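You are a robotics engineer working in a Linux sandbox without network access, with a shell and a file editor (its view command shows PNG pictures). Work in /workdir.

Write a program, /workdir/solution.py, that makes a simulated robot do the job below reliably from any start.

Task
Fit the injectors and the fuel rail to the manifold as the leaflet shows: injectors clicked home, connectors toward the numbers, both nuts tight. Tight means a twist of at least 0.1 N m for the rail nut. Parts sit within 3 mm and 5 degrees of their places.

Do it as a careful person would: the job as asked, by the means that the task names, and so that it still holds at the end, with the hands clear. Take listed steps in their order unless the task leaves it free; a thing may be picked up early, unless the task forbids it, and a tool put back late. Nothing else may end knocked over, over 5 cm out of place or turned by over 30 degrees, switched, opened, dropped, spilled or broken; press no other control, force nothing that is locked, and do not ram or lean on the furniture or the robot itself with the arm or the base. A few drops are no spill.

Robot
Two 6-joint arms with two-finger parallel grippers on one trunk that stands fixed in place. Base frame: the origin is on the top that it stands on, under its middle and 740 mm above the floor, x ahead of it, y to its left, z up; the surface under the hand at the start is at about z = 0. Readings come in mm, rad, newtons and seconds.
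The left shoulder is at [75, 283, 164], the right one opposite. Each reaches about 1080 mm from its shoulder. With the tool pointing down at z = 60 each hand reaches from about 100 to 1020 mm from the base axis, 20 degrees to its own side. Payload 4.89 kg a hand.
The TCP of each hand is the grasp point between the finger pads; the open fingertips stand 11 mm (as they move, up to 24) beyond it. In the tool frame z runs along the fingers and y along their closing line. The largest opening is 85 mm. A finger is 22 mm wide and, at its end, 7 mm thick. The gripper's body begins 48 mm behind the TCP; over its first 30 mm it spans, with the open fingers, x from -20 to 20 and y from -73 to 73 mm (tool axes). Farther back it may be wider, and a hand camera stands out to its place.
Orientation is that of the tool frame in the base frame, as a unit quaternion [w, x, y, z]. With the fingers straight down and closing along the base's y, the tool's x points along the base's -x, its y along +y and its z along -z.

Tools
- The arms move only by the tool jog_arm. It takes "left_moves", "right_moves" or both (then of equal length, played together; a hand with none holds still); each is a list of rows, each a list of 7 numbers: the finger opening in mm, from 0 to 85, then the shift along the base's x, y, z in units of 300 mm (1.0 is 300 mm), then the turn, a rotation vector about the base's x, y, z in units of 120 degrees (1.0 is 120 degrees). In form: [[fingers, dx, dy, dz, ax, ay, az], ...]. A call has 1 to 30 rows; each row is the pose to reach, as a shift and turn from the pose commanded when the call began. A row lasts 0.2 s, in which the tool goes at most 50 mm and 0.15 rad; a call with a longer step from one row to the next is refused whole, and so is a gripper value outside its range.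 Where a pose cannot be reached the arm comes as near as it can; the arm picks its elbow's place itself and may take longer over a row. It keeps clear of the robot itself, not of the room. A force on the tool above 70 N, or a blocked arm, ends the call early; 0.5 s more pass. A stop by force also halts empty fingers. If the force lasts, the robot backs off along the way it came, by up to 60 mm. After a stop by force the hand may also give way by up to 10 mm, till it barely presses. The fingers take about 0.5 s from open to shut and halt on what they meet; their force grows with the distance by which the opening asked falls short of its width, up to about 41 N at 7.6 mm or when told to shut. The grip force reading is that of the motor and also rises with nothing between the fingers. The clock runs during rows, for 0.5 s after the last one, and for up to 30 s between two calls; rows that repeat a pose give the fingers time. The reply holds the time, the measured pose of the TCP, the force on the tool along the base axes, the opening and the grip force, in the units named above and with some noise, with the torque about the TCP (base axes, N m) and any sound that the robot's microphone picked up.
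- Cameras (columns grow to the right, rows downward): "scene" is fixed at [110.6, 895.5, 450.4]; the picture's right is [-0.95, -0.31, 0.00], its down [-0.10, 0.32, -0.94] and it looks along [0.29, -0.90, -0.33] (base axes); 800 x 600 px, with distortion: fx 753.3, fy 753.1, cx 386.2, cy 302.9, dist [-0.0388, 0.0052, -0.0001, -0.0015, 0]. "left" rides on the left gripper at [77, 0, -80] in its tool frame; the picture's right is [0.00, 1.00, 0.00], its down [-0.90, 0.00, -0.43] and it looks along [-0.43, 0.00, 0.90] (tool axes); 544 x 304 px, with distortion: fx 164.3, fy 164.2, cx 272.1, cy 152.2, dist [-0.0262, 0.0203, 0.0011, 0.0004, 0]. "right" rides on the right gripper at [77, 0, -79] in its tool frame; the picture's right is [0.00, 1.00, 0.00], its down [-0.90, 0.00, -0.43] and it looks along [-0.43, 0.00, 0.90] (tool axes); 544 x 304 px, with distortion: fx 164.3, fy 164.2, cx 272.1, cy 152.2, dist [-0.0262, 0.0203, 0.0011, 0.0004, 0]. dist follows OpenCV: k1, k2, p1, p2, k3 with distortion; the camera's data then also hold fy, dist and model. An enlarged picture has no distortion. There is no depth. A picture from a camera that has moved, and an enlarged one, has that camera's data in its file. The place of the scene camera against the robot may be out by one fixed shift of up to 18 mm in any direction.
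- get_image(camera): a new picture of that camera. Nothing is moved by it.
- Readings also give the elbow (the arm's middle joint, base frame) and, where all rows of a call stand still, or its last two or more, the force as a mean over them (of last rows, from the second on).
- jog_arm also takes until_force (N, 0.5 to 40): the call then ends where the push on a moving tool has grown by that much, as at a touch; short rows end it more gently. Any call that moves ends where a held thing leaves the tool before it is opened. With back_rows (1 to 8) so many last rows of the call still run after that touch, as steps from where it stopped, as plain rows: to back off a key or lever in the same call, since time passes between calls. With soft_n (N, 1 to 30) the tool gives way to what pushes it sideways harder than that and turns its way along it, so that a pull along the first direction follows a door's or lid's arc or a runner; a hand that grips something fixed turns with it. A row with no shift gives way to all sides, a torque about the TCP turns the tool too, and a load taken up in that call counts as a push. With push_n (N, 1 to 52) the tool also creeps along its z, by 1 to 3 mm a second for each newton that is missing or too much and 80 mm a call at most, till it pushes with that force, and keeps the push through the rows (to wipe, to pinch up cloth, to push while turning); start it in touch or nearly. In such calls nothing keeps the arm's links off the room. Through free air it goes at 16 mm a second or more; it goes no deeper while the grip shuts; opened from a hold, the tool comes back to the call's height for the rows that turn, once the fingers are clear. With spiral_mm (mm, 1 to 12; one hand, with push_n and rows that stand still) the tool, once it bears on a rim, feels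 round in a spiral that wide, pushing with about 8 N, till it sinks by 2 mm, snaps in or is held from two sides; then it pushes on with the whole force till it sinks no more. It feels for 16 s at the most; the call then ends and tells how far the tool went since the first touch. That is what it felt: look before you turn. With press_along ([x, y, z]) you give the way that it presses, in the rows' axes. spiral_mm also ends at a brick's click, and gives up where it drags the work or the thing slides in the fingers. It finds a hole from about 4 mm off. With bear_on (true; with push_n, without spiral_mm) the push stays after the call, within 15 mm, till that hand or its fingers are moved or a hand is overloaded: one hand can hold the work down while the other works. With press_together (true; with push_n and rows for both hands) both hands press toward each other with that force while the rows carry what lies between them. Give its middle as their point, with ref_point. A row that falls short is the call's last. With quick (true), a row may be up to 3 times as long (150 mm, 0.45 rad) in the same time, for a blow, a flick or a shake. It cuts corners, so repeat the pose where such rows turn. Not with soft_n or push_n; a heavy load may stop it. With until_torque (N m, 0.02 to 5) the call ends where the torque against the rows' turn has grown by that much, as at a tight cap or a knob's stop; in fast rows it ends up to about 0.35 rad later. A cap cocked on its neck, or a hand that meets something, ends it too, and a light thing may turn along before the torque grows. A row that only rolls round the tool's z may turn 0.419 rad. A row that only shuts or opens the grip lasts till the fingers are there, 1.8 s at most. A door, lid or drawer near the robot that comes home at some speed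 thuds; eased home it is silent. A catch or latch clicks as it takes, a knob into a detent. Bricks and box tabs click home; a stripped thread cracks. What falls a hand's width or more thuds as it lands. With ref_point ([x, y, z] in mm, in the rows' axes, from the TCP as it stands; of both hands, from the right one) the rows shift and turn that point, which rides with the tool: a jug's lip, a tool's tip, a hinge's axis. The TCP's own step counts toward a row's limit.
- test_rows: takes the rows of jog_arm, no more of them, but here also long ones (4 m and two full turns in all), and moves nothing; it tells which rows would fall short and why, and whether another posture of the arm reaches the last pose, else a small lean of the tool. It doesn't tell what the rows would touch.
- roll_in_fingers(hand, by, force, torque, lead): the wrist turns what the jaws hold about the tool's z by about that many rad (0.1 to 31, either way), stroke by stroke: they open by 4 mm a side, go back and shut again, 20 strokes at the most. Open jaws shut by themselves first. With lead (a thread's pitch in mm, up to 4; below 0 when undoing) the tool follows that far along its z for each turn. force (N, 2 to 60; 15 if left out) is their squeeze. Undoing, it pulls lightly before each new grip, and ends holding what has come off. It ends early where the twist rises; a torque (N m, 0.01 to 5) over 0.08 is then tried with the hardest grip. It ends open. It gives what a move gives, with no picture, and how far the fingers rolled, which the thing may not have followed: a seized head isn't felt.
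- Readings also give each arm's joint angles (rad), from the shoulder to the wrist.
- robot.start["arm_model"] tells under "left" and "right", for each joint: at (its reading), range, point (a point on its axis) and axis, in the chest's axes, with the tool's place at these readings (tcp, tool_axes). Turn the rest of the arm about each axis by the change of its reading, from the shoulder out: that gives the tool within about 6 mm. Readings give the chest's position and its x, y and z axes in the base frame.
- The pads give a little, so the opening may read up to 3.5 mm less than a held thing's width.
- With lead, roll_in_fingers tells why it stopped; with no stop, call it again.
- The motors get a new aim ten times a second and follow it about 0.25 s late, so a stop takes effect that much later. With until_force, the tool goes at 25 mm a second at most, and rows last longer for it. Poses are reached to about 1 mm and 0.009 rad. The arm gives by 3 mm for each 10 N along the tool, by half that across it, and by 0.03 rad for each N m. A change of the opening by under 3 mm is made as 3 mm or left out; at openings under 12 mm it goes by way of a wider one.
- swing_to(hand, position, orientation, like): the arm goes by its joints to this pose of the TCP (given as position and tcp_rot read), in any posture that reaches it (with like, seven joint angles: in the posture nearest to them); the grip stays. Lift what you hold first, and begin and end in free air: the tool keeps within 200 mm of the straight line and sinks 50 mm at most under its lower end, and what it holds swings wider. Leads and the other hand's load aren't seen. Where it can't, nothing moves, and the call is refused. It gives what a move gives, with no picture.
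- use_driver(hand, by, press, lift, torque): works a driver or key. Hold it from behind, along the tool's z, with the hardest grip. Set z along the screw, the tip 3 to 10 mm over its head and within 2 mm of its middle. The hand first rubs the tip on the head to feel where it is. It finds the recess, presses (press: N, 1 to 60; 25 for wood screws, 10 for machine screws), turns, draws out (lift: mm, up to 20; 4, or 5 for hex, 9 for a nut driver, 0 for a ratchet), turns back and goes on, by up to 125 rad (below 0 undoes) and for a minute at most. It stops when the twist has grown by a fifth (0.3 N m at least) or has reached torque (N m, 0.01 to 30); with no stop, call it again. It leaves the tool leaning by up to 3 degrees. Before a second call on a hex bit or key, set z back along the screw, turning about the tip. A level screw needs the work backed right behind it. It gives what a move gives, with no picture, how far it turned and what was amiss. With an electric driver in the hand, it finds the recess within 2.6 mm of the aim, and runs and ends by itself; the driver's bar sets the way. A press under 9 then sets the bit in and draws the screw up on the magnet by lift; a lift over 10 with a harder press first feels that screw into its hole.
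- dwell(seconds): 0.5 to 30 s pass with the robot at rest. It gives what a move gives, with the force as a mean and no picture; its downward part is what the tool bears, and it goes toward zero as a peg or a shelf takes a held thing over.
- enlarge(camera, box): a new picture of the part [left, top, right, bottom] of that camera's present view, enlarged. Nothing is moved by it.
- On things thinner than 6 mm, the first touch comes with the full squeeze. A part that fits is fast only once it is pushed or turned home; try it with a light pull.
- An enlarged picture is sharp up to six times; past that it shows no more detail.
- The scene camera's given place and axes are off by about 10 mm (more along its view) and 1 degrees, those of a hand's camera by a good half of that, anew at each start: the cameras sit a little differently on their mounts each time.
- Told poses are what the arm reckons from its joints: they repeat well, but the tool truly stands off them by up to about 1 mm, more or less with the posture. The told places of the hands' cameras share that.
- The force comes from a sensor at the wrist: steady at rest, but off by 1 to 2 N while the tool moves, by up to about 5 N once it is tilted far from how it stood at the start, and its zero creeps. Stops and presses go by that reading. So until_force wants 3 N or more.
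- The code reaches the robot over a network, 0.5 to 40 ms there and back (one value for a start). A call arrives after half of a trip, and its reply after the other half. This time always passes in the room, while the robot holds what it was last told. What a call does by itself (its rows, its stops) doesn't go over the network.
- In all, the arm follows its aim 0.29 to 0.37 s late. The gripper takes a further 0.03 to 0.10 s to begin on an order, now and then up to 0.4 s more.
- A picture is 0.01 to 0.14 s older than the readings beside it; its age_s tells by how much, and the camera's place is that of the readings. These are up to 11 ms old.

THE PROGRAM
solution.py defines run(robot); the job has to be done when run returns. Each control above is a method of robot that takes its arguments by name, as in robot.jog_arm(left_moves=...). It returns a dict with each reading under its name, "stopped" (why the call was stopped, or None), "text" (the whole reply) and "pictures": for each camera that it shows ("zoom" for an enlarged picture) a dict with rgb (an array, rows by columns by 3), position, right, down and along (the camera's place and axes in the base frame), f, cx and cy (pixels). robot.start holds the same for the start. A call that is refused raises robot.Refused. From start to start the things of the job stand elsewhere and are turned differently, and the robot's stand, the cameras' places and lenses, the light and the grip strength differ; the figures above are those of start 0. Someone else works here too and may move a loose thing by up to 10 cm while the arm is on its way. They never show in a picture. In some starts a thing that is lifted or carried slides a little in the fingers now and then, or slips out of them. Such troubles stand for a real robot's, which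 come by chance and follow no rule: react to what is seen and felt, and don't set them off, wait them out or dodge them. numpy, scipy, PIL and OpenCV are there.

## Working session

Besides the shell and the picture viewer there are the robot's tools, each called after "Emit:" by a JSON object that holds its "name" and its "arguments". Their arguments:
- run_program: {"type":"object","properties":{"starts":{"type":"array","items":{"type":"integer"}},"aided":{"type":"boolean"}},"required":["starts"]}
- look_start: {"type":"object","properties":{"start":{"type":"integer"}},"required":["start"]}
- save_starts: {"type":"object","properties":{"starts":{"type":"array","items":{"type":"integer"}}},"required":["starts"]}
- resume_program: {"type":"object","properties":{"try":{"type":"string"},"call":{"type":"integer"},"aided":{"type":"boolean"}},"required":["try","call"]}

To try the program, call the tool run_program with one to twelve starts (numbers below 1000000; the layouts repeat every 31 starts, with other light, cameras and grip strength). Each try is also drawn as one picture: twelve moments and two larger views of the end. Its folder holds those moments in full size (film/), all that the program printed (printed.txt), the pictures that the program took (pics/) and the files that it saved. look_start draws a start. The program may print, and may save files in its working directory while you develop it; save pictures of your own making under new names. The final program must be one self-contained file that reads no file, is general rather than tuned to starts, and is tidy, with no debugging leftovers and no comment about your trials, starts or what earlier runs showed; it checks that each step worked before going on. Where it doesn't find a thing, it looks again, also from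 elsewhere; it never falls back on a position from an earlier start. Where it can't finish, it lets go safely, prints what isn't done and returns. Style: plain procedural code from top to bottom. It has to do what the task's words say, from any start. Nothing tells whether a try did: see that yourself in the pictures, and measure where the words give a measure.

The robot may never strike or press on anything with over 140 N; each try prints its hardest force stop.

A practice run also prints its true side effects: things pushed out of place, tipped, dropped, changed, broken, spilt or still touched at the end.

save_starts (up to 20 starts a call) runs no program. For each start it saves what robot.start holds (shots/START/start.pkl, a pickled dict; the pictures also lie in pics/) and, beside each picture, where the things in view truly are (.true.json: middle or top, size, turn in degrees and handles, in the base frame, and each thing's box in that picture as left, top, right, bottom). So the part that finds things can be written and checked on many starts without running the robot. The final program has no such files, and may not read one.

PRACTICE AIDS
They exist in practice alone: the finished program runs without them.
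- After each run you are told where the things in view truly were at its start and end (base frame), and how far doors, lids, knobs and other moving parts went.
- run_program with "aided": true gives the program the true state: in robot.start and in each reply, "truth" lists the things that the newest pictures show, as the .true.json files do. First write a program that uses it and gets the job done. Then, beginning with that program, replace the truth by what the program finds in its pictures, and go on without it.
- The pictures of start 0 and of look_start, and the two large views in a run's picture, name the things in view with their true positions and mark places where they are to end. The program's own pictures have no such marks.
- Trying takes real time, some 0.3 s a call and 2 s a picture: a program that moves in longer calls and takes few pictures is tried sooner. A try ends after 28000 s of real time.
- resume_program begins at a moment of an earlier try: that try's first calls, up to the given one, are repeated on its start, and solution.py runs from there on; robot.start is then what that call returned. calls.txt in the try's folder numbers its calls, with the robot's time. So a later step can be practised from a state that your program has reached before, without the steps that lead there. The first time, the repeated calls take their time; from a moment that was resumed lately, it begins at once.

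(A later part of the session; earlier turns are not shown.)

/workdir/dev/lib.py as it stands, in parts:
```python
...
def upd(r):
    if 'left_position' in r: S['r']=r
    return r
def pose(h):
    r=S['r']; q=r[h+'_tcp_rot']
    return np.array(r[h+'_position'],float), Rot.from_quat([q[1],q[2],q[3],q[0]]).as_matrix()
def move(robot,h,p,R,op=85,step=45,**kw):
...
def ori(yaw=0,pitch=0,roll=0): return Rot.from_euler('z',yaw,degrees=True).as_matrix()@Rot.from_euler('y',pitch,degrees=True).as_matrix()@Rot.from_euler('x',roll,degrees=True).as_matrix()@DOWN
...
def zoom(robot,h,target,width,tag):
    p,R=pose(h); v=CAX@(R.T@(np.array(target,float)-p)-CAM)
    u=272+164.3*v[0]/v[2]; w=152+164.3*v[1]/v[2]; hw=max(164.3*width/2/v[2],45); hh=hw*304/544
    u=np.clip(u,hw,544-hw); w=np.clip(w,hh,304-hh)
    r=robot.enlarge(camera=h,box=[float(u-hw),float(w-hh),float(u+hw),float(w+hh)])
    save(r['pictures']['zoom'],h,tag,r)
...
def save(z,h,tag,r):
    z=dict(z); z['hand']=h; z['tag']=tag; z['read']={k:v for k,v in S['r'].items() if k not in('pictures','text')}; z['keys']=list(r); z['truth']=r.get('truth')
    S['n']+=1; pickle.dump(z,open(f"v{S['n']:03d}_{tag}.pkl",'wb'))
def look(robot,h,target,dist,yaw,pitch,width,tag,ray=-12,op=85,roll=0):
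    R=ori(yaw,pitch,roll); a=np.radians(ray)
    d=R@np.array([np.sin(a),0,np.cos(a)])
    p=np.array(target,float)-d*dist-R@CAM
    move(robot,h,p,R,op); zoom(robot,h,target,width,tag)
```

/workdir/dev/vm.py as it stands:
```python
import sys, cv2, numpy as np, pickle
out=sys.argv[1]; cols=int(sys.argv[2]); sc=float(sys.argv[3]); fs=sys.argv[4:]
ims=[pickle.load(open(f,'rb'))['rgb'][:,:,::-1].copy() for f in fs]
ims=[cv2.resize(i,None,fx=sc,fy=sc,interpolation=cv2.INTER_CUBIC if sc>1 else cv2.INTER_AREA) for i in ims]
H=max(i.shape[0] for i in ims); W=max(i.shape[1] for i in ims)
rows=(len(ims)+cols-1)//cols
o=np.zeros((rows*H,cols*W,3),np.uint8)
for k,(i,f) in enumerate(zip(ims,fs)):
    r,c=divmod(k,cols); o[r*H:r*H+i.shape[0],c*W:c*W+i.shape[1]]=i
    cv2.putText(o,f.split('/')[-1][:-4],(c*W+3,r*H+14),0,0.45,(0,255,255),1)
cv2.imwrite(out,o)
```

View /workdir/pics/a.png

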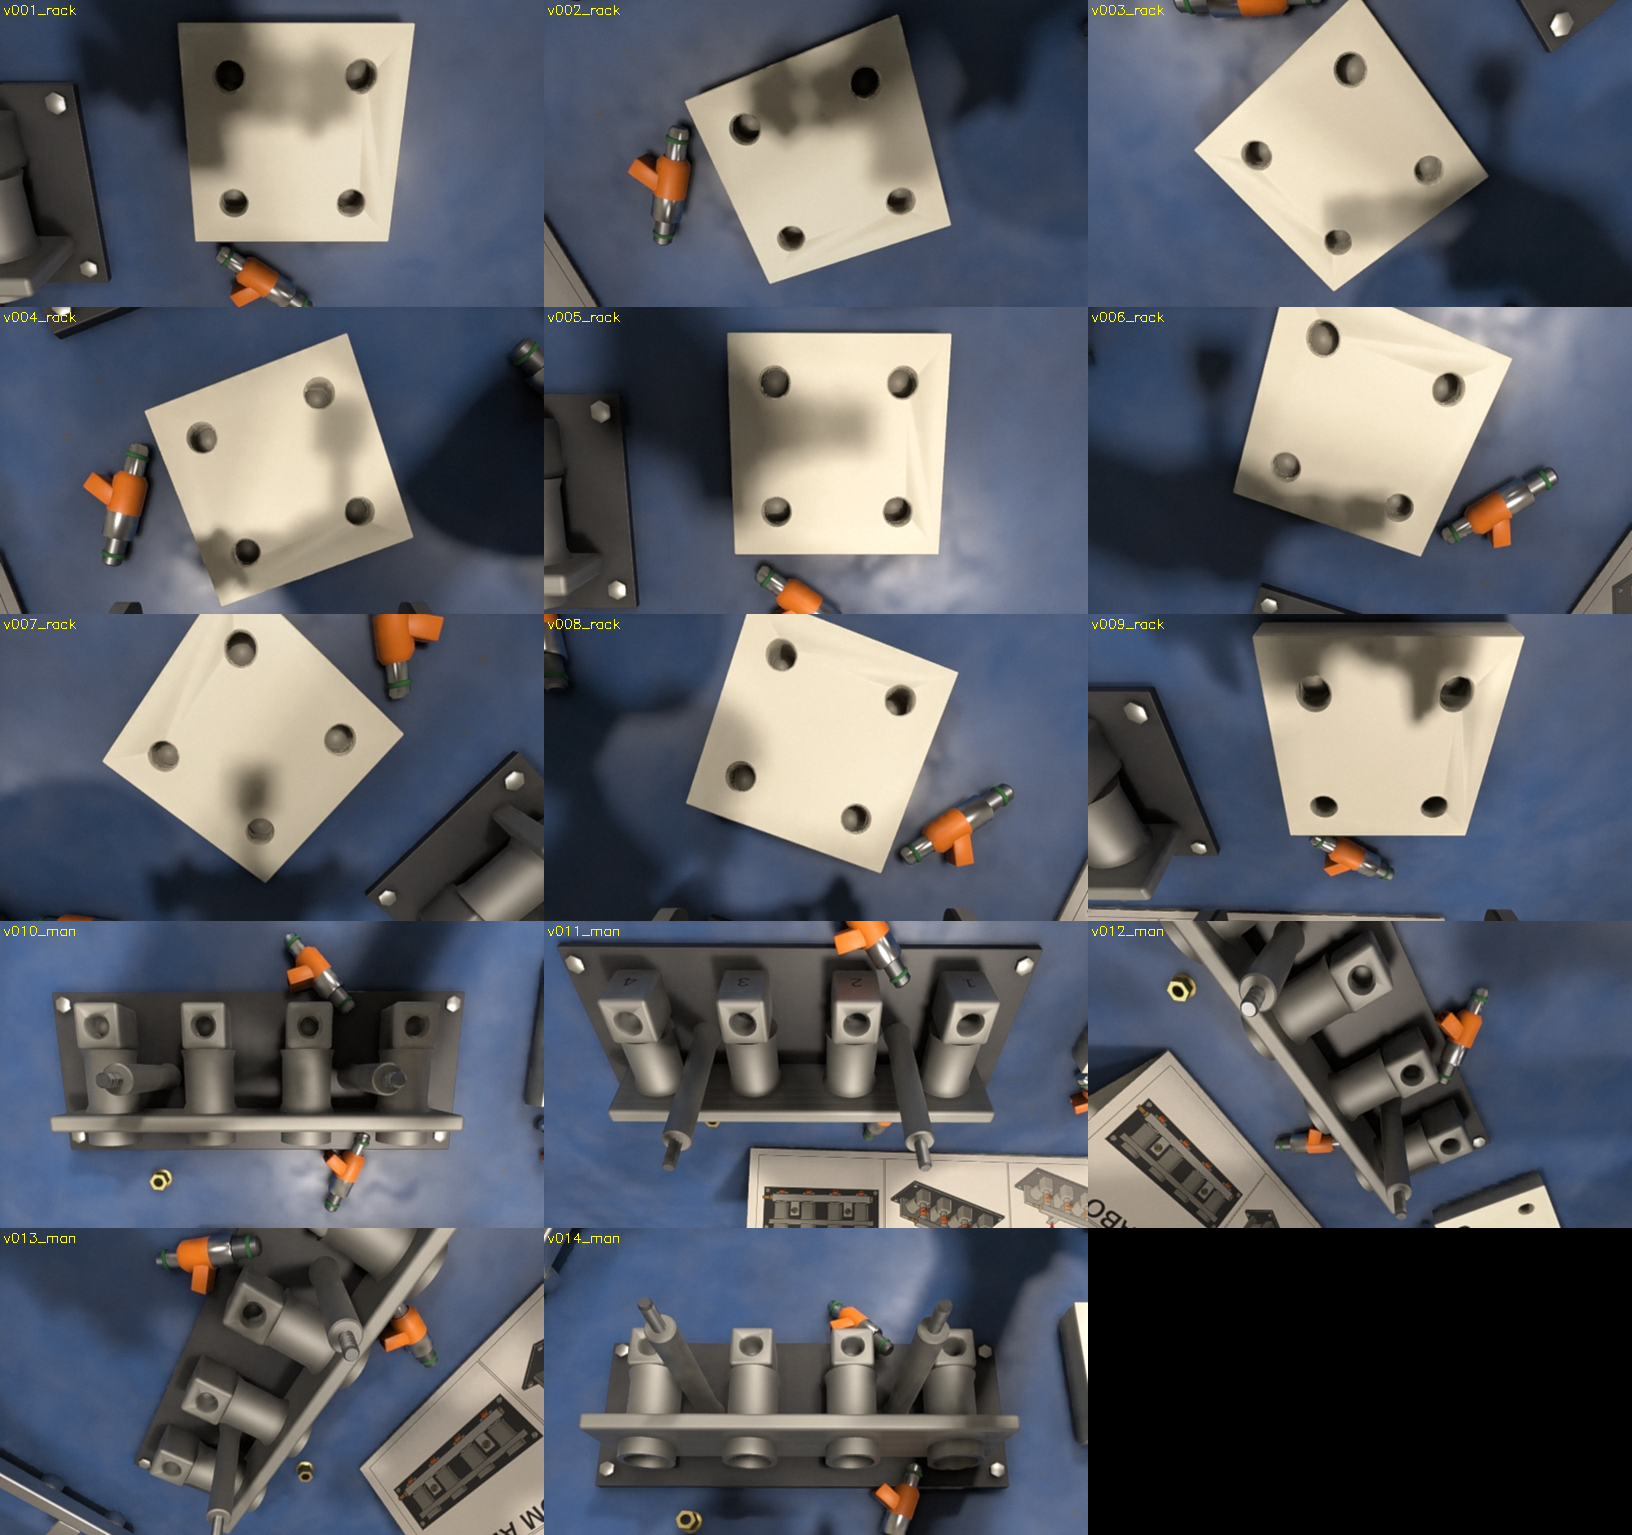

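View /workdir/pics/b.png

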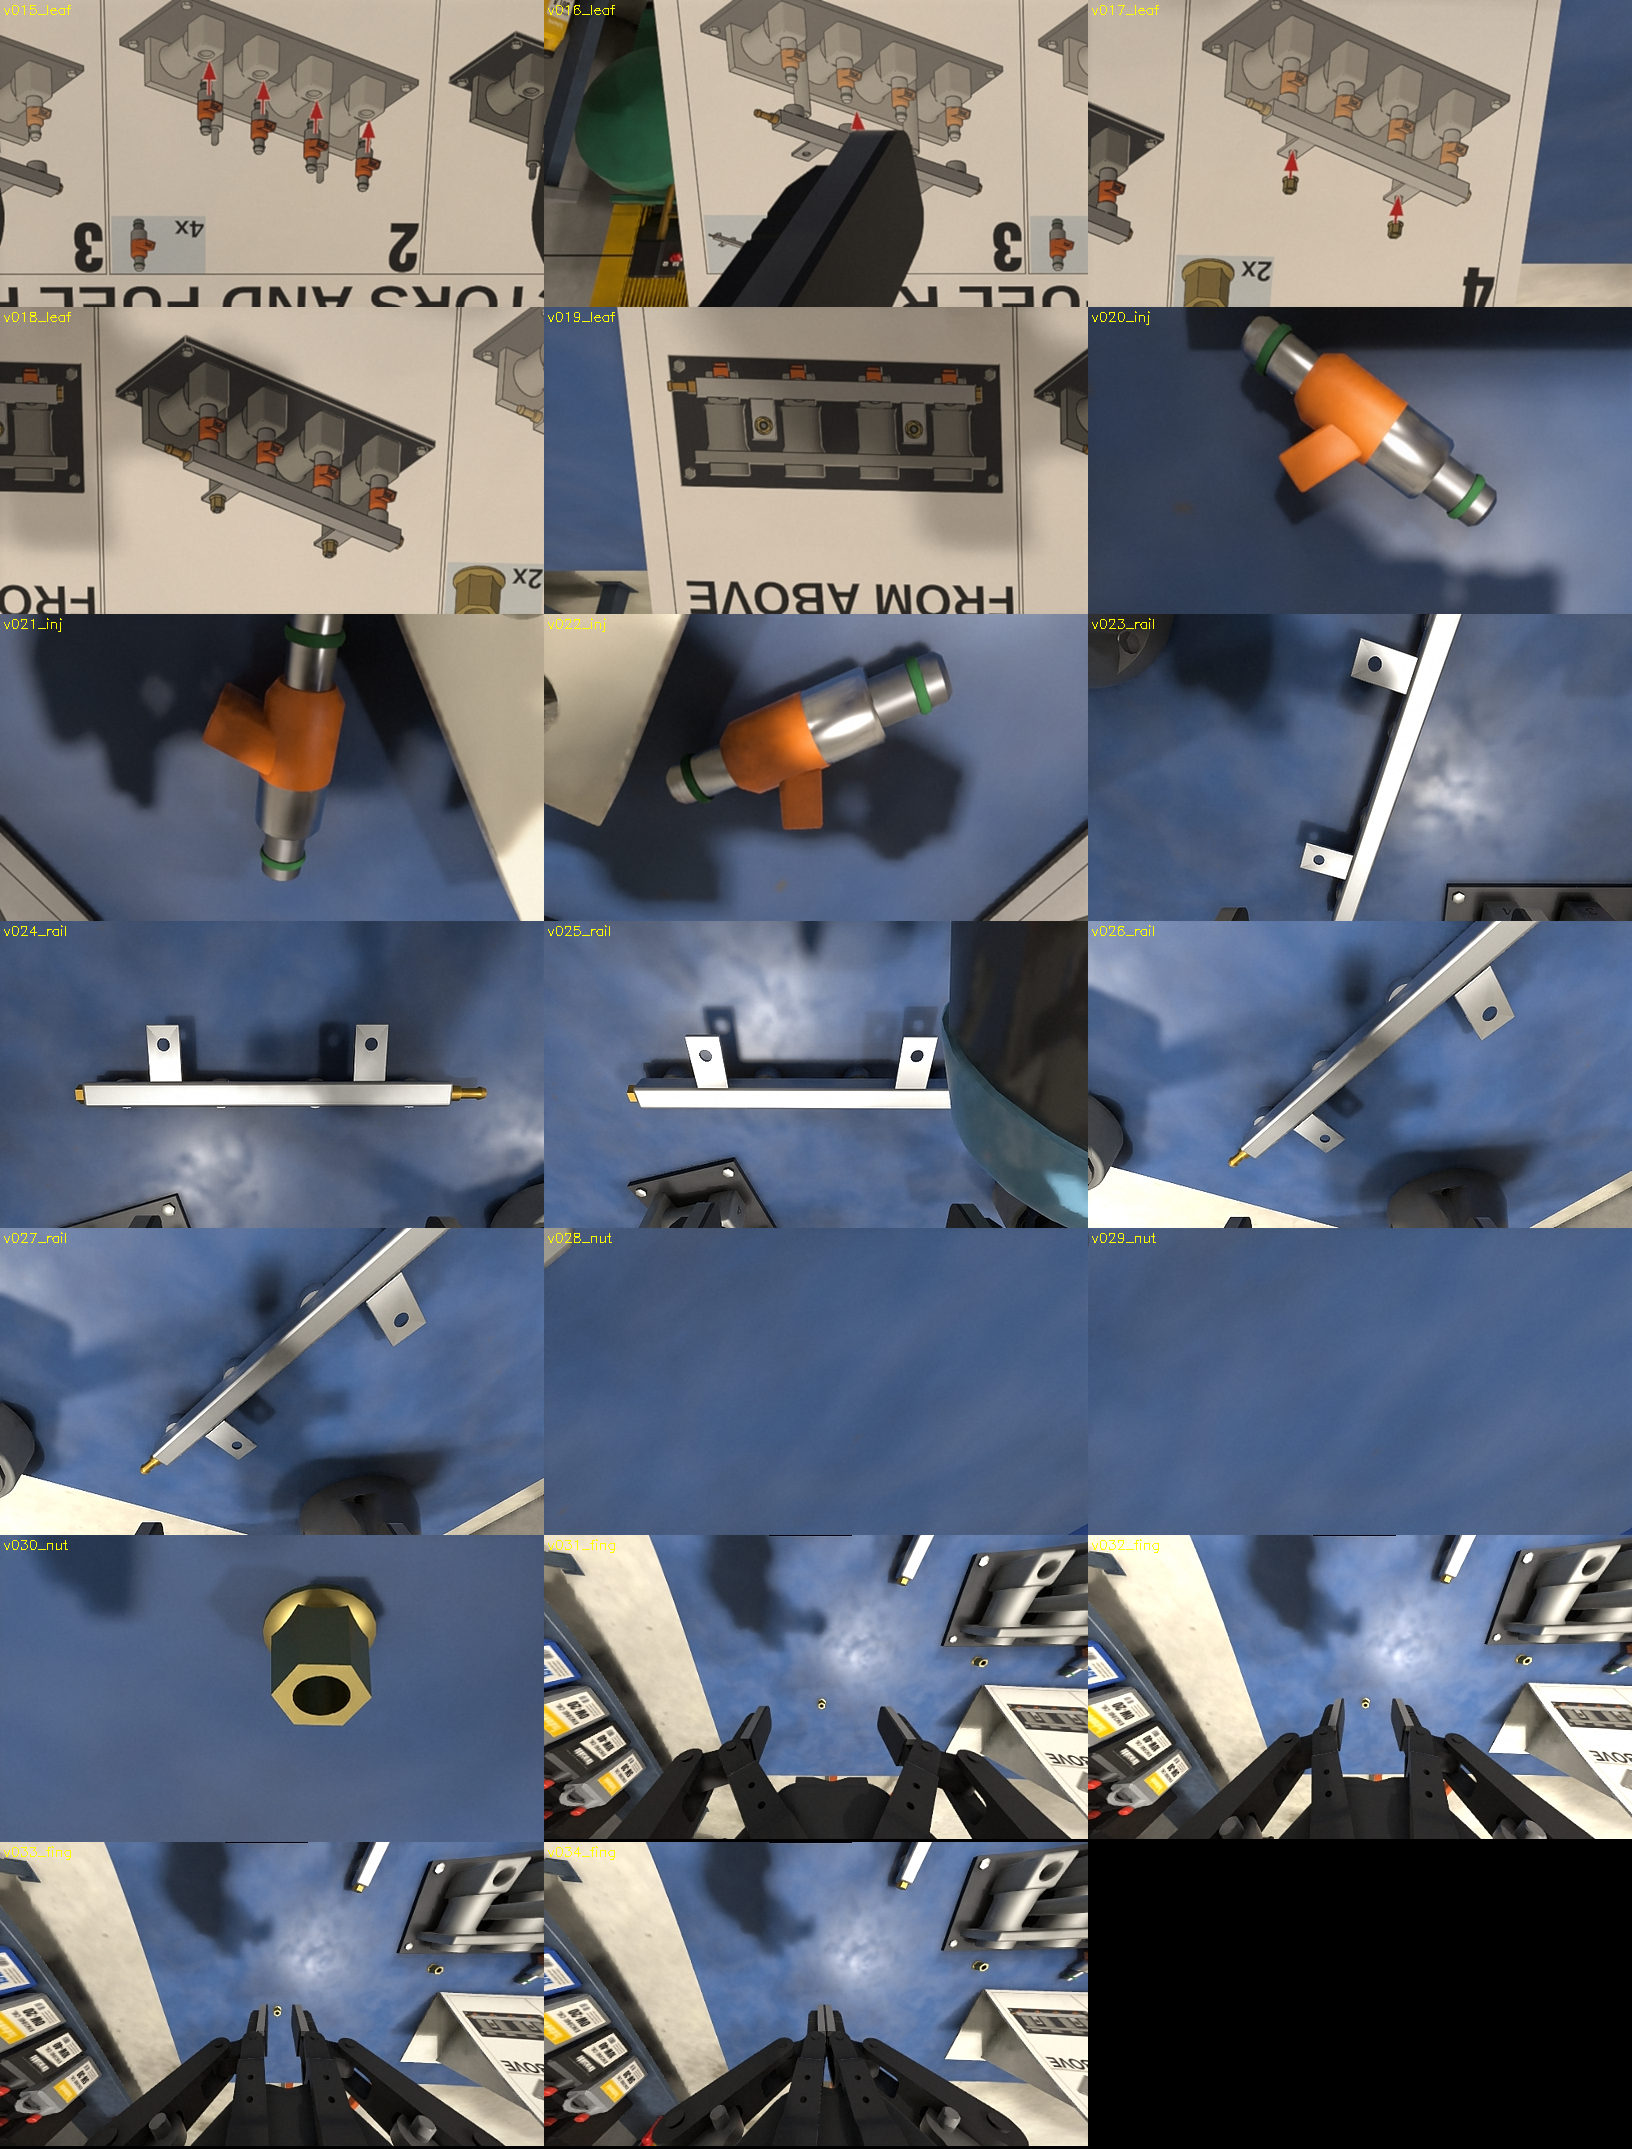

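```bash
cd /workdir; cat > dev/vis.py <<'E'
import numpy as np, cv2, pickle, glob
from scipy.spatial.transform import Rotation as Rot
from scipy.optimize import least_squares
from scipy.ndimage import map_coordinates
def load(pat): return [pickle.load(open(f,'rb')) for f in sorted(glob.glob(pat))]
def cam(v,X):
    A=np.array([v['right'],v['down'],v['along']]); U,_,Vt=np.linalg.svd(A); A=U@Vt
    return np.array(v['position'])+A.T@X[:3], Rot.from_rotvec(X[3:]).as_matrix().T@A
def proj(v,X,P):
    c,A=cam(v,X); q=(np.asarray(P,float)-c)@A.T
    return np.stack([v['cx']+v['f']*q[...,0]/q[...,2],v['cy']+v['f']*q[...,1]/q[...,2]],-1)
def ray(v,X,uv):
    c,A=cam(v,X); uv=np.asarray(uv,float)
    d=np.stack([(uv[...,0]-v['cx'])/v['f'],(uv[...,1]-v['cy'])/v['f'],np.ones(uv.shape[:-1])],-1)@A
    return c,d/np.linalg.norm(d,axis=-1,keepdims=True)
def onz(v,X,uv,z):
    c,d=ray(v,X,uv); return c+d*((z-c[2])/d[...,2])[...,None]
def rz(a): return Rot.from_euler('z',a).as_matrix()
def edges(v,uv,n,w,sig=0.8):
    im=cv2.GaussianBlur(v['rgb'].astype(np.float32),(0,0),sig)
    t=np.arange(-w,w+.01,.25); p=uv[:,None]+t[None,:,None]*n[:,None]
    pr=np.stack([map_coordinates(im[...,k],[p[...,1],p[...,0]],order=1,mode='nearest') for k in range(3)],-1)
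    g=np.linalg.norm(pr[:,4:]-pr[:,:-4],axis=-1); t=t[2:-2]
    k=np.clip(g.argmax(1),2,len(t)-3); i=np.arange(len(k))
    a,b,c=g[i,k-2],g[i,k],g[i,k+2]; off=np.clip(0.25*(a-c)/np.minimum(a-2*b+c,-1e-6),-.5,.5)
    ok=(uv[:,0]>w)&(uv[:,0]<im.shape[1]-w)&(uv[:,1]>w)&(uv[:,1]<im.shape[0]-w)
    return uv+(t[k]+off)[:,None]*n, b*ok
def ortho(v,X,O,ex,ey,w,h,s):
    xs=np.arange(-w/2,w/2,1/s); ys=np.arange(-h/2,h/2,1/s)
    P=np.asarray(O,float)+xs[None,:,None]*np.asarray(ex,float)+ys[:,None,None]*np.asarray(ey,float)
    uv=proj(v,X,P).astype(np.float32)
    return cv2.remap(v['rgb'][:,:,::-1].copy(),uv[...,0],uv[...,1],cv2.INTER_CUBIC)
def grid(im,s,step=10):
    h,w=im.shape[:2]; o=im.copy()
    for k in range(-50,51):
        x=int(round(w/2+k*step*s)); y=int(round(h/2+k*step*s)); c=(0,0,255) if k==0 else (0,255,255)
        if 0<=x<w: cv2.line(o,(x,0),(x,h),c,1); cv2.putText(im,str(k*step),(x+1,10),0,.33,(255,255,255),1)
        if 0<=y<h: cv2.line(o,(0,y),(w,y),c,1); cv2.putText(im,str(k*step),(1,y-1),0,.33,(255,255,255),1)
    return cv2.addWeighted(im,.75,o,.25,0)
E
cat > dev/cal0.py <<'E'
import sys; sys.path.insert(0,'dev')
from vis import *
V=load('runs/004_start0/v*rack.pkl')
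# told camera in the tool frame
for v in V[:3]+load('runs/004_start0/v*rail.pkl')[:2]:
    h=v['hand']; q=v['read'][h+'_tcp_rot']; R=Rot.from_quat([*q[1:],q[0]]).as_matrix(); p=np.array(v['read'][h+'_position'])
    print(h,R.T@(v['position']-p),R.T@v['right'],R.T@v['along'],v['keys'])
def rack(p):
    x,y,z,a,L,W=p; t=np.linspace(-.9,.9,15); o=np.ones(15)
    P=np.concatenate([np.c_[t,o],np.c_[t,-o],np.c_[o,t],np.c_[-o,t]])*[L/2,W/2]; T=np.repeat([[1,0],[1,0],[0,1],[0,1]],15,0)
    return np.c_[P,0*P[:,0]]@rz(a).T+[x,y,z], np.c_[T,0*T[:,0]]@rz(a).T
x=np.r_[np.zeros(6),337,307,25,0,110,110.]
for w in (25,15,8,4,3,3):
    obs=[]
    for v in V:
        P,T=rack(x[6:]); uv=proj(v,x[:6],P); d=proj(v,x[:6],P+T)-uv; n=np.c_[-d[:,1],d[:,0]]/np.linalg.norm(d,axis=1)[:,None]
        e,g=edges(v,uv,n,w); obs.append((e,n,g>10))
    f=lambda x:np.concatenate([(((proj(v,x[:6],rack(x[6:])[0])-e)*n).sum(1))[ok] for v,(e,n,ok) in zip(V,obs)])
    r=least_squares(f,x,loss='soft_l1',f_scale=.5,x_scale='jac'); x=r.x
    print(w,np.round(x[:3],2),np.degrees(x[3:6]).round(2),x[6:].round(3),np.median(abs(r.fun)))
for v,(e,n,ok) in zip(V,obs):
    d=((proj(v,x[:6],rack(x[6:])[0])-e)*n).sum(1); print(np.round([np.median(d[k*15:k*15+15][ok[k*15:k*15+15]]) for k in range(4)],2))
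np.save('dev/XL0.npy',x[:6])
E
python3 dev/cal0.py
```

```text
left [ 76.84124616   0.5        -79.45384125] [-2.04199596e-04  1.00000000e+00 -2.09959580e-03] [-0.43149654  0.0018      0.9021648 ] ['stopped', 'text', '2.76 times; it has an f, cx and cy of its own', 'truth', 'pictures']
left [ 76.94528656   0.24871424 -79.15175941] [5.43132141e-04 9.99989720e-01 9.77655401e-04] [-4.32750098e-01 -7.12372718e-04  9.01530213e-01] ['stopped', 'text', '2.77 times; it has an f, cx and cy of its own', 'truth', 'pictures']
left [ 77.32490968   0.69682449 -79.09477087] [-0.00114074  1.00001784  0.00265959] [-0.43071445 -0.00296726  0.9025136 ] ['stopped', 'text', '2.76 times; it has an f, cx and cy of its own', 'truth', 'pictures']
right [ 76.8          0.44059896 -79.7010406 ] [ 6.0000000e-04  9.9999660e-01 -2.6999966e-03] [-0.4312     0.0027046  0.9022964] ['stopped', 'text', '2.39 times; it has an f, cx and cy of its own', 'truth', 'pictures']
right [ 76.9872457    0.3973705  -79.62402965] [0.00146237 1.00003221 0.00150667] [-4.32400923e-01 -7.78957677e-04  9.01771797e-01] ['stopped', 'text', '2.40 times; it has an f, cx and cy of its own', 'truth', 'pictures']
25 [-0.32  2.61 -3.06] [-0.78 -0.    0.87] [ 3.35986e+02  3.19832e+02  2.43980e+01 -1.40000e-02  1.19168e+02
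  1.18289e+02] 0.34394936958648237
15 [ 0.42  3.46 -3.51] [-0.65  0.01  0.12] [ 3.35779e+02  3.20390e+02  2.37610e+01 -2.00000e-03  1.19760e+02
  1.19873e+02] 0.25026994538335057
8 [ 0.41  3.51 -3.64] [-0.64  0.03  0.05] [ 3.35769e+02  3.20395e+02  2.37830e+01 -1.00000e-03  1.19815e+02
  1.19928e+02] 0.25001013379989767
4 [ 0.41  3.51 -3.66] [-0.64  0.03  0.06] [ 3.35772e+02  3.20397e+02  2.37930e+01 -1.00000e-03  1.19823e+02
  1.19932e+02] 0.25707687655235084
3 [ 0.42  3.5  -3.63] [-0.65  0.04  0.03] [ 3.35765e+02  3.20394e+02  2.37940e+01 -1.00000e-03  1.19811e+02
  1.19914e+02] 0.2530721985568918
3 [ 0.43  3.5  -3.64] [-0.65  0.03  0.05] [ 3.35769e+02  3.20396e+02  2.37950e+01 -1.00000e-03  1.19817e+02
  1.19919e+02] 0.25671516014569346
[ 0.07 -0.12 -0.25 -0.45]
[ 0.38  0.28 -0.41 -0.24]
[-0.18 -0.43  0.07 -0.1 ]
[-0.17  0.17  0.48  0.46]
[ 0.06 -0.15  0.15 -0.07]
[0.22 0.35 0.18 0.28]
[-0.03  0.29 -0.42 -0.36]
[-0.31 -0.34  0.24  0.34]
[-0.1  -0.11 -0.29  0.47]
```

```bash
cd /workdir; cat > dev/meas.py <<'E'
import sys; sys.path.insert(0,'dev')
from vis import *
X=np.load('dev/XL0.npy'); V=load('runs/004_start0/v01[0-4]_man.pkl')
def tri(pts):
    A=np.zeros((3,3)); b=np.zeros(3); rs=[]
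    for k,uv in pts.items():
        c,d=ray(V[k],X,np.array(uv,float)); M=np.eye(3)-np.outer(d,d); A+=M; b+=M@c; rs.append((c,M))
    p=np.linalg.solve(A,b); return p.round(1),[round(float(np.linalg.norm(M@(p-c))),1) for c,M in rs]
o0=np.array([0,921]);o1=np.array([544,921]);o4=np.array([544,1228])
for name,a,b,c in [('bore4',(98,1025),(628,1024),None),('bore3',(203,1025),(743,1024),(751,1346)),('bore2',(307,1025),(856,1024),(852,1346)),('bore1',(416,1024),(970,1024),None),
   ('studR',(102,1081),(668,1164),(644,1303)),('studL',(399,1080),(924,1166),(944,1304)),('postR',(112,1078),(676,1140),(657,1326)),('postL',(388,1077),(921,1141),(934,1326)),
   ('boltR',(63,1003),(575,965),(621,1351)),('boltL',(454,1003),(1024,966),(985,1351)),('boltRb',(78,1137),None,(607,1470)),('boltLb',(441,1136),None,(997,1470)),
   ('plateR',(52,992),(558,949),None),('plateL',(464,992),(1041,950),None),('flR',(51,1116),(609,1110),(581,1415)),('flL',(462,1116),(993,1111),(1018,1416)),('flR2',(52,1130),(609,1121),(580,1428))]:
    pts={}
    if a: pts[0]=np.array(a)-o0
    if b: pts[1]=np.array(b)-o1
    if c: pts[4]=np.array(c)-o4
    print(name,*tri(pts))
E
python3 dev/meas.py
```

```text
bore4 [335.3 -82.8  53. ] [0.7, 0.7]
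bore3 [336.   -7.7  51.3] [0.5, 0.3, 0.3]
bore2 [335.9  67.4  51.3] [1.1, 0.7, 0.4]
bore1 [335.4 143.9  52.1] [0.2, 0.2]
studR [371.4 -46.5 144.9] [0.7, 0.4, 0.5]
studL [371.7 105.8 145.9] [0.6, 0.4, 0.3]
postR [370.9 -47.1 125.6] [1.3, 1.3, 0.1]
postL [370.6 106.2 126.2] [0.4, 0.4, 0.2]
boltR [ 315.6 -125.1   11. ] [1.2, 0.5, 0.8]
boltL [315.7 185.4  11.9] [0.4, 0.2, 0.2]
boltRb [ 421.8 -124.8   11.4] [0.5, 0.5]
boltLb [421.6 184.5  13.6] [0.6, 0.6]
plateR [ 306.2 -132.7    9.7] [0.2, 0.2]
plateL [306.9 194.7   7.6] [0.0, 0.0]
flR [ 398.6 -116.8   67. ] [0.5, 0.4, 0.6]
flL [398.9 176.8  67.6] [0.4, 0.1, 0.5]
flR2 [ 408.1 -117.5   68.2] [0.9, 2.1, 1.3]
```

```bash
cd /workdir; cat > dev/meas2.py <<'E'
import sys; sys.path.insert(0,'dev')
from vis import *
X=np.load('dev/XL0.npy'); V=load('runs/004_start0/v*inj.pkl')
def green(v):
    r=v['rgb'].astype(float); g=(r[...,1]-np.maximum(r[...,0],r[...,2]))/(r.sum(-1)+20)
    n,l,st,c=cv2.connectedComponentsWithStats((g>0.05).astype(np.uint8)); k=np.argsort(-st[1:,4])[:2]+1
    return c[k]
G=onz(V[0],X,green(V[0]),9.); print(G, np.linalg.norm(G[0]-G[1]))
G=G[np.argsort(G[:,0])]; a=(G[0]-G[1])/np.linalg.norm(G[0]-G[1]); c=np.cross([0,0,1],a); O=G.mean(0)
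print(a,c,O)
ims=[grid(ortho(v,X,O,a,c,100,56,9),9,5) for v in V]
cv2.imwrite('pics/a.png',np.vstack(ims))
E
python3 dev/meas2.py
```

```text
[[412.32003189 277.75623647   9.        ]
 [450.39772458 329.43801829   9.        ]] 64.19437087303659
[-0.59316249 -0.80508277  0.        ] [ 0.80508277 -0.59316249  0.        ] [431.35887823 303.59712738   9.        ]
```

View /workdir/pics/a.png

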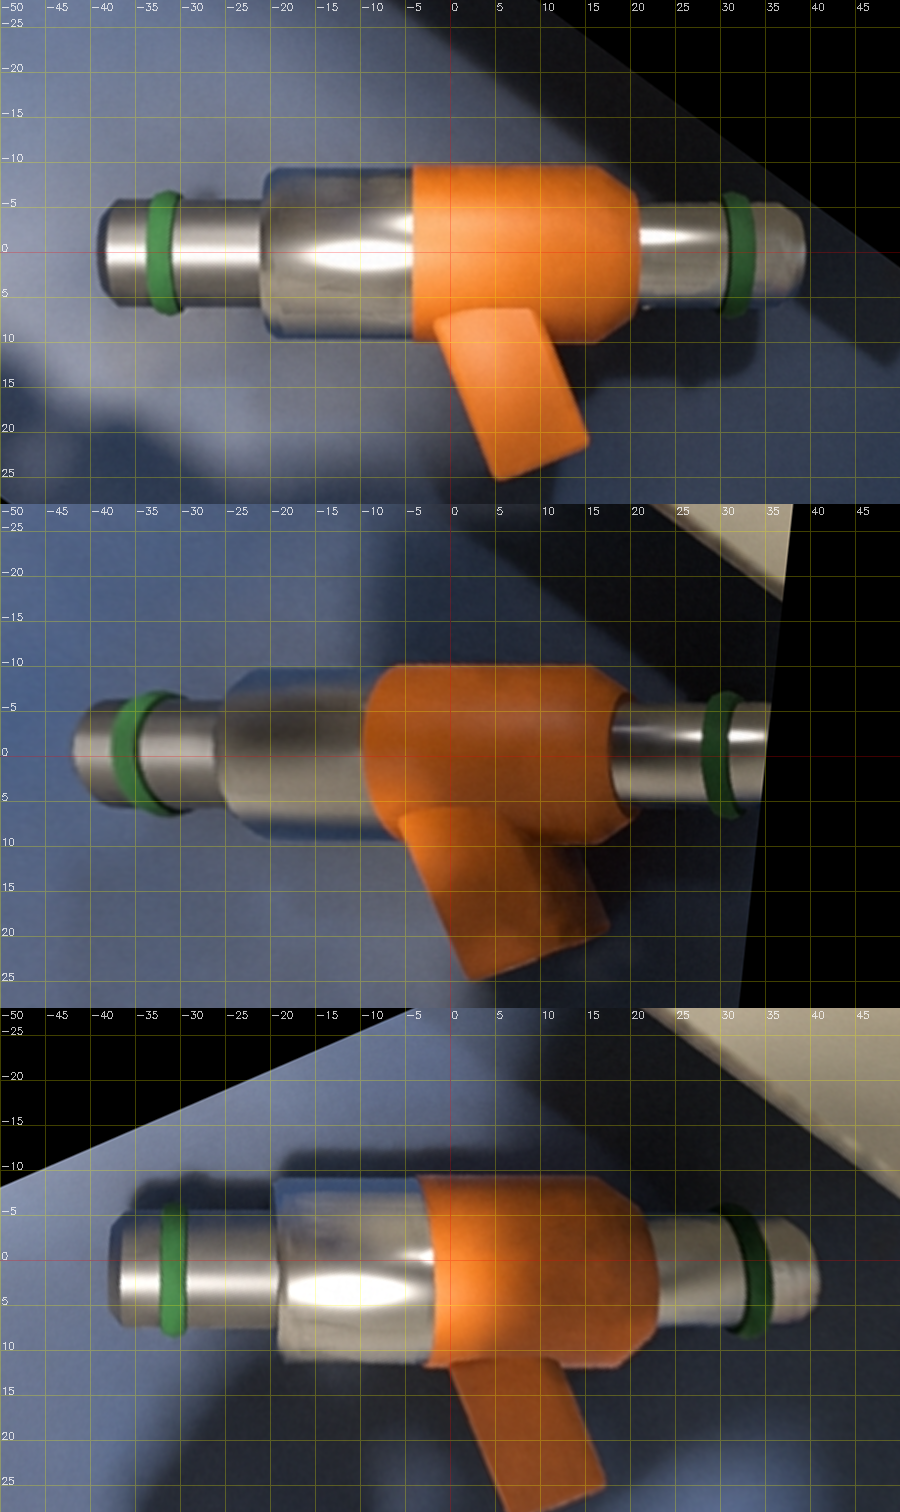

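```bash
cd /workdir; cat > solution.py <<'E'
import sys; sys.path.insert(0,'/workdir/dev')
from lib import *
def run(robot):
    upd(robot.start); t0=time.time()
    move(robot,'right',[400,-350,350],ori())
    for k in range(5):
        r=upd(robot.jog_arm(right_moves=[[85,0,0,0,0,0,0]]*2)); print('zero',r['right_position'],r['right_tcp_rot'],r['t'])
    for k in range(8):
        r=upd(robot.jog_arm(right_moves=[[85,0.5/300,0,0,0,0,0]]*2)); print('x+.5',r['right_position'],r['right_tcp_rot'],r['t'])
    for k in range(3):
        r=upd(robot.dwell(seconds=1)); print('dwell',r['right_position'],r['right_tcp_rot'],r['t'])
    for k in range(8):
        r=upd(robot.jog_arm(right_moves=[[85,0,0,10*(-1)**k/300,0,0,0]]*2)); print('z10',r['right_position'],r['right_tcp_rot'],r['t'])
    r=robot.test_rows(right_moves=[[85,-1,0,-1,0,0,0],[85,-1.2,0,-1,0,0,0]]); print(r)
    r=robot.test_rows(right_moves=[[85,0.1,0,0,0,0,0]]); print(r)
    # gripper from the side
    move(robot,'right',[330,-150,300],ori(0),30)
    move(robot,'left',[330,300,350],ori(0))
    Rl=np.array([[0,-1,0],[0,0,-1],[1,0,0.]]) 
    Rl=Rot.from_euler('x',-80,degrees=True).as_matrix()@ori(-90)
    move(robot,'left',[330,120,400],Rl)
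    zoom(robot,'left',[310,-150,400],520,'grip')
    zoom(robot,'left',[310,-150,350],300,'grip')
    move(robot,'right',[330,-150,300],ori(-90),30)
    zoom(robot,'left',[330,-150,350],300,'grip')
    move(robot,'right',[330,-150,300],ori(90),85)
    zoom(robot,'left',[330,-150,350],300,'grip')
    move(robot,'right',[330,-150,300],ori(0),85)
    move(robot,'right',[400,-450,350],ori(0),85)
    move(robot,'left',[330,300,350],ori(0))
    for dist,yaw,pitch in [(450,0,30),(400,60,35),(350,20,55)]:
        look(robot,'left',[30,0,80],dist,yaw,pitch,600,'pole')
    move(robot,'left',[330,400,350],ori(0))
    Rl=[186,-211,20]
    for dist,yaw,pitch in [(280,73,12),(280,60,40),(280,0,45)]:
        look(robot,'right',Rl,dist,yaw,pitch,380,'rail')
    zoom(robot,'right',[290,-243,20],140,'rail')
    move(robot,'right',[450,-350,300],ori(0),85)
    N=[553,-346,7]
    for dist,yaw,pitch in [(140,0,12),(140,0,-45)]:
        look(robot,'right',N,dist,yaw,pitch,70,'nut')
    move(robot,'right',[450,-350,300],ori(0),85)
E
```

```text
(no output)
```

Emit:
{"name": "run_program", "arguments": {"starts": [0]}}

```text
start 0: the program ran to its end; ended at 81 s after 59 calls; force stops 0; side effects: none; picture: runs/005_start0/film.png
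truly, at the start (base frame, mm): fuel rail middle [186.0, -211.0, 17.0], turned 163.0 degrees; orange injector middle [451.0, 99.0, 13.0], turned 21.0 degrees; orange injector middle [437.0, 299.0, 9.0], turned -36.0 degrees; orange injector middle [153.0, 325.0, 9.0], turned -148.0 degrees; orange injector middle [298.0, 72.0, 15.0], turned -169.0 degrees; rail nut middle [553.0, -346.0, 7.0], turned 148.0 degrees; rail nut middle [461.0, -59.0, 7.0], turned -126.0 degrees; fuel rail leaflet middle [612.0, 178.0, 133.0], turned -92.0 degrees
truly, at the end (base frame, mm): fuel rail middle [186.0, -211.0, 17.0], turned 163.0 degrees; orange injector middle [451.0, 99.0, 13.0], turned 21.0 degrees; orange injector middle [437.0, 299.0, 9.0], turned -36.0 degrees; orange injector middle [153.0, 325.0, 9.0], turned -148.0 degrees; orange injector middle [298.0, 72.0, 15.0], turned -169.0 degrees; rail nut middle [553.0, -346.0, 7.0], turned 148.0 degrees; rail nut middle [461.0, -59.0, 7.0], turned -126.0 degrees; fuel rail leaflet middle [612.0, 178.0, 133.0], turned -92.0 degrees
 85.2 q [-0.054, -0.555, 0.0, 1.955, 1.401, 1.571, -0.054] []
left [330 120 400] -> [330.5, 120.2, 400.2] None t 36.8 F [0.2, 0.7, -0.3] op 85.2 q [-0.281, -0.503, 0.0, 2.098, 0.602, 0.328, -2.592] []
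right [ 330 -150  300] -> [330.4, -150.1, 299.8] None t 40.1 F [-0.1, -0.1, 0.2] op 30.4 q [0.429, -0.316, 0.0, 1.953, 1.634, 1.576, 1.998] []
right [ 330 -150  300] -> [330.4, -149.9, 300.1] None t 45.6 F [0.1, -0.4, 0.0] op 85.2 q [0.426, -0.318, 0.0, 1.953, 1.632, 1.569, -1.145] []
right [ 330 -150  300] -> [329.6, -150.5, 299.9] None t 48.9 F [-0.1, -1.2, 0.2] op 85.2 q [0.426, -0.321, 0.0, 1.957, 1.635, 1.571, 0.426] []
right [ 400 -450  350] -> [399.6, -449.4, 350.3] None t 51.2 F [0.2, -0.5, 0.0] op 85.2 q [-0.492, -0.428, 0.0, 1.892, 1.463, 1.567, -0.494] []
left [330 300 350] -> [329.4, 300.0, 350.7] None t 55.1 F [0.1, -0.2, -0.2] op 85.2 q [-0.054, -0.553, 0.0, 1.951, 1.396, 1.569, -0.051] []
left [195.7   0.  400.2] -> [196.0, 0.0, 399.5] None t 57.6 F [0.6, -0.3, -1.3] op 85.2 q [0.747, -0.016, 0.0, 1.435, 1.023, 1.227, 0.679] []
left [116.7 150.2 338.5] -> [117.0, 150.4, 338.4] None t 60.1 F [1.3, -0.4, -0.1] op 85.2 q [0.106, -0.873, 0.0, 2.115, 0.965, 1.012, 1.072] []
left [234.2  74.3 227. ] -> [233.8, 74.1, 227.1] None t 62.2 F [0.9, 0.1, -1.3] op 85.2 q [0.36, 0.012, 0.0, 1.951, 1.134, 1.011, 0.456] []
left [330 400 350] -> [330.3, 400.0, 350.0] None t 64.9 F [-0.3, -0.6, 0.2] op 85.2 q [-0.443, -0.625, 0.0, 1.983, 1.361, 1.571, -0.44] []
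right [ 203.2 -154.9  205.7] -> [203.1, -154.5, 206.0] None t 67.8 F [0.0, 0.3, -0.4] op 85.2 q [0.717, -0.367, 0.0, 2.197, 1.653, 1.688, -0.55] []
right [255.5 -90.6 156.4] -> [255.6, -90.8, 156.3] None t 69.5 F [-0.5, 1.7, 0.0] op 85.2 q [0.787, 0.22, 0.0, 1.81, 1.349, 1.737, -0.195] []
right [ 336.4 -211.   143.8] -> [336.8, -211.4, 143.7] None t 72.0 F [-0.8, 2.6, -1.2] op 85.2 q [0.161, 0.154, 0.0, 1.948, 1.326, 1.456, 0.112] []
right [ 450 -350  300] -> [449.7, -350.1, 299.7] None t 74.2 F [-0.4, 0.0, 0.8] op 85.2 q [-0.168, -0.281, 0.0, 1.93, 1.649, 1.571, -0.162] []
right [ 611.7 -346.    52.7] -> [611.9, -345.4, 52.1] None t 76.4 F [-0.2, 0.9, 0.5] op 85.2 q [-0.098, 0.445, 0.0, 1.777, 2.011, 1.595, -0.098] []
right [ 546.6 -346.    81.1] -> [546.2, -346.8, 81.9] None t 78.9 F [1.8, -4.0, 1.2] op 85.2 q [-0.197, 0.332, 0.0, 2.592, 3.698, 1.431, -0.141] []
right [ 450 -350  300] -> [450.2, -349.5, 300.2] None t 81.2 F [0.1, -0.4, 0.0] op 85.2 q [-0.169, -0.284, 0.0, 1.932, 1.653, 1.566, -0.169] []
```

```bash
cd /workdir; R=runs/005_start0; cut -c1-900 $R/printed.txt | head -34;  python3 dev/vm.py pics/a.png 3 1.2 $R/v*.pkl
```

```text
right [ 400 -350  350] -> [399.8, -349.6, 350.1] None t 1.9 F [0.4, 0.0, -0.4] op 85.2 q [-0.192, -0.412, 0.0, 1.883, 1.471, 1.569, -0.194] []
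zero [399.8, -349.6, 350.1] [-0.001, 0.0, 1.0, 0.0] 3.0
zero [399.8, -349.6, 350.1] [-0.001, 0.0, 1.0, 0.0] 4.1
zero [399.8, -349.6, 350.1] [-0.001, 0.0, 1.0, 0.0] 5.1
zero [399.8, -349.6, 350.1] [-0.001, 0.0, 1.0, 0.0] 6.2
zero [399.8, -349.6, 350.1] [-0.001, 0.0, 1.0, 0.0] 7.3
x+.5 [400.6, -349.9, 350.0] [-0.001, 0.0, 1.0, 0.0] 8.4
x+.5 [400.5, -349.8, 350.0] [-0.001, 0.0, 1.0, 0.0] 9.4
x+.5 [401.7, -349.8, 349.8] [-0.001, 0.0, 1.0, 0.0] 10.5
x+.5 [401.6, -349.8, 349.8] [-0.001, 0.0, 1.0, 0.0] 11.6
x+.5 [402.4, -349.5, 349.8] [-0.001, 0.0, 1.0, 0.0] 12.7
x+.5 [402.8, -350.6, 349.7] [-0.001, 0.0, 1.0, 0.0] 13.7
x+.5 [403.8, -350.0, 349.7] [-0.001, 0.0, 1.0, 0.0] 14.8
x+.5 [403.8, -350.1, 349.7] [-0.001, 0.0, 1.0, 0.0] 15.9
dwell [403.8, -350.1, 349.7] [-0.001, 0.0, 1.0, 0.0] 17.4
dwell [403.8, -350.1, 349.7] [-0.001, 0.0, 1.0, 0.0] 18.9
dwell [403.8, -350.1, 349.7] [-0.001, 0.0, 1.0, 0.0] 20.5
z10 [403.6, -349.9, 359.9] [-0.001, 0.0, 1.0, 0.0] 21.6
z10 [403.6, -350.0, 350.4] [-0.001, 0.0, 1.0, 0.0] 22.6
z10 [403.8, -350.0, 360.5] [-0.001, 0.0, 1.0, 0.0] 23.7
z10 [404.0, -350.0, 350.3] [-0.001, 0.0, 1.0, 0.0] 24.8
z10 [404.1, -350.0, 359.5] [-0.001, 0.0, 1.0, 0.0] 25.9
z10 [403.9, -349.9, 350.1] [-0.001, 0.0, 1.0, 0.0] 26.9
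z10 [403.8, -349.9, 360.5] [-0.001, 0.0, 1.0, 0.0] 28.0
z10 [404.2, -350.1, 350.1] [-0.001, 0.0, 1.0, 0.0] 29.1
{'stopped': None, 'text': "right hand would fall short: row 1, 2 (row 1: the arm would meet the robot's body; short by 167.0 mm and 0.0 rad; no clear posture reaches the last pose from here)", 'right hand would fall short': "row 1, 2 (row 1: the arm would meet the robot's body; short by 167.0 mm and 0.0 rad; no clear posture reaches the last pose from here)", 'pictures': {}}
{'stopped': None, 'text': 'every row is in reach', 'every row is in reach': '', 'pictures': {}}
right [ 330 -150  300] -> [329.2, -149.9, 300.2] None t 31.0 F [0.1, 0.0, -0.7] op 30.4 q [0.428, -0.319, 0.0, 1.955, 1.632, 1.571, 0.428] []
left [330 300 350] -> [329.5, 300.3, 349.9] None t 32.9 F [0.3, -0.2, -0.1] op 85.2 q [-0.054, -0.555, 0.0, 1.955, 1.401, 1.571, -0.054] []
left [330 120 400] -> [330.5, 120.2, 400.2] None t 36.8 F [0.2, 0.7, -0.3] op 85.2 q [-0.281, -0.503, 0.0, 2.098, 0.602, 0.328, -2.592] []
right [ 330 -150  300] -> [330.4, -150.1, 299.8] None t 40.1 F [-0.1, -0.1, 0.2] op 30.4 q [0.429, -0.316, 0.0, 1.953, 1.634, 1.576, 1.998] []
right [ 330 -150  300] -> [330.4, -149.9, 300.1] None t 45.6 F [0.1, -0.4, 0.0] op 85.2 q [0.426, -0.318, 0.0, 1.953, 1.632, 1.569, -1.145] []
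right [ 330 -150  300] -> [329.6, -150.5, 299.9] None t 48.9 F [-0.1, -1.2, 0.2] op 85.2 q [0.426, -0.321, 0.0, 1.957, 1.635, 1.571, 0.426] []
right [ 400 -450  350] -> [399.6, -449.4, 350.3] None t 51.2 F [0.2, -0.5, 0.0] op 85.2 q [-0.492, -0.428, 0.0, 1.892, 1.463, 1.567, -0.494] []
```

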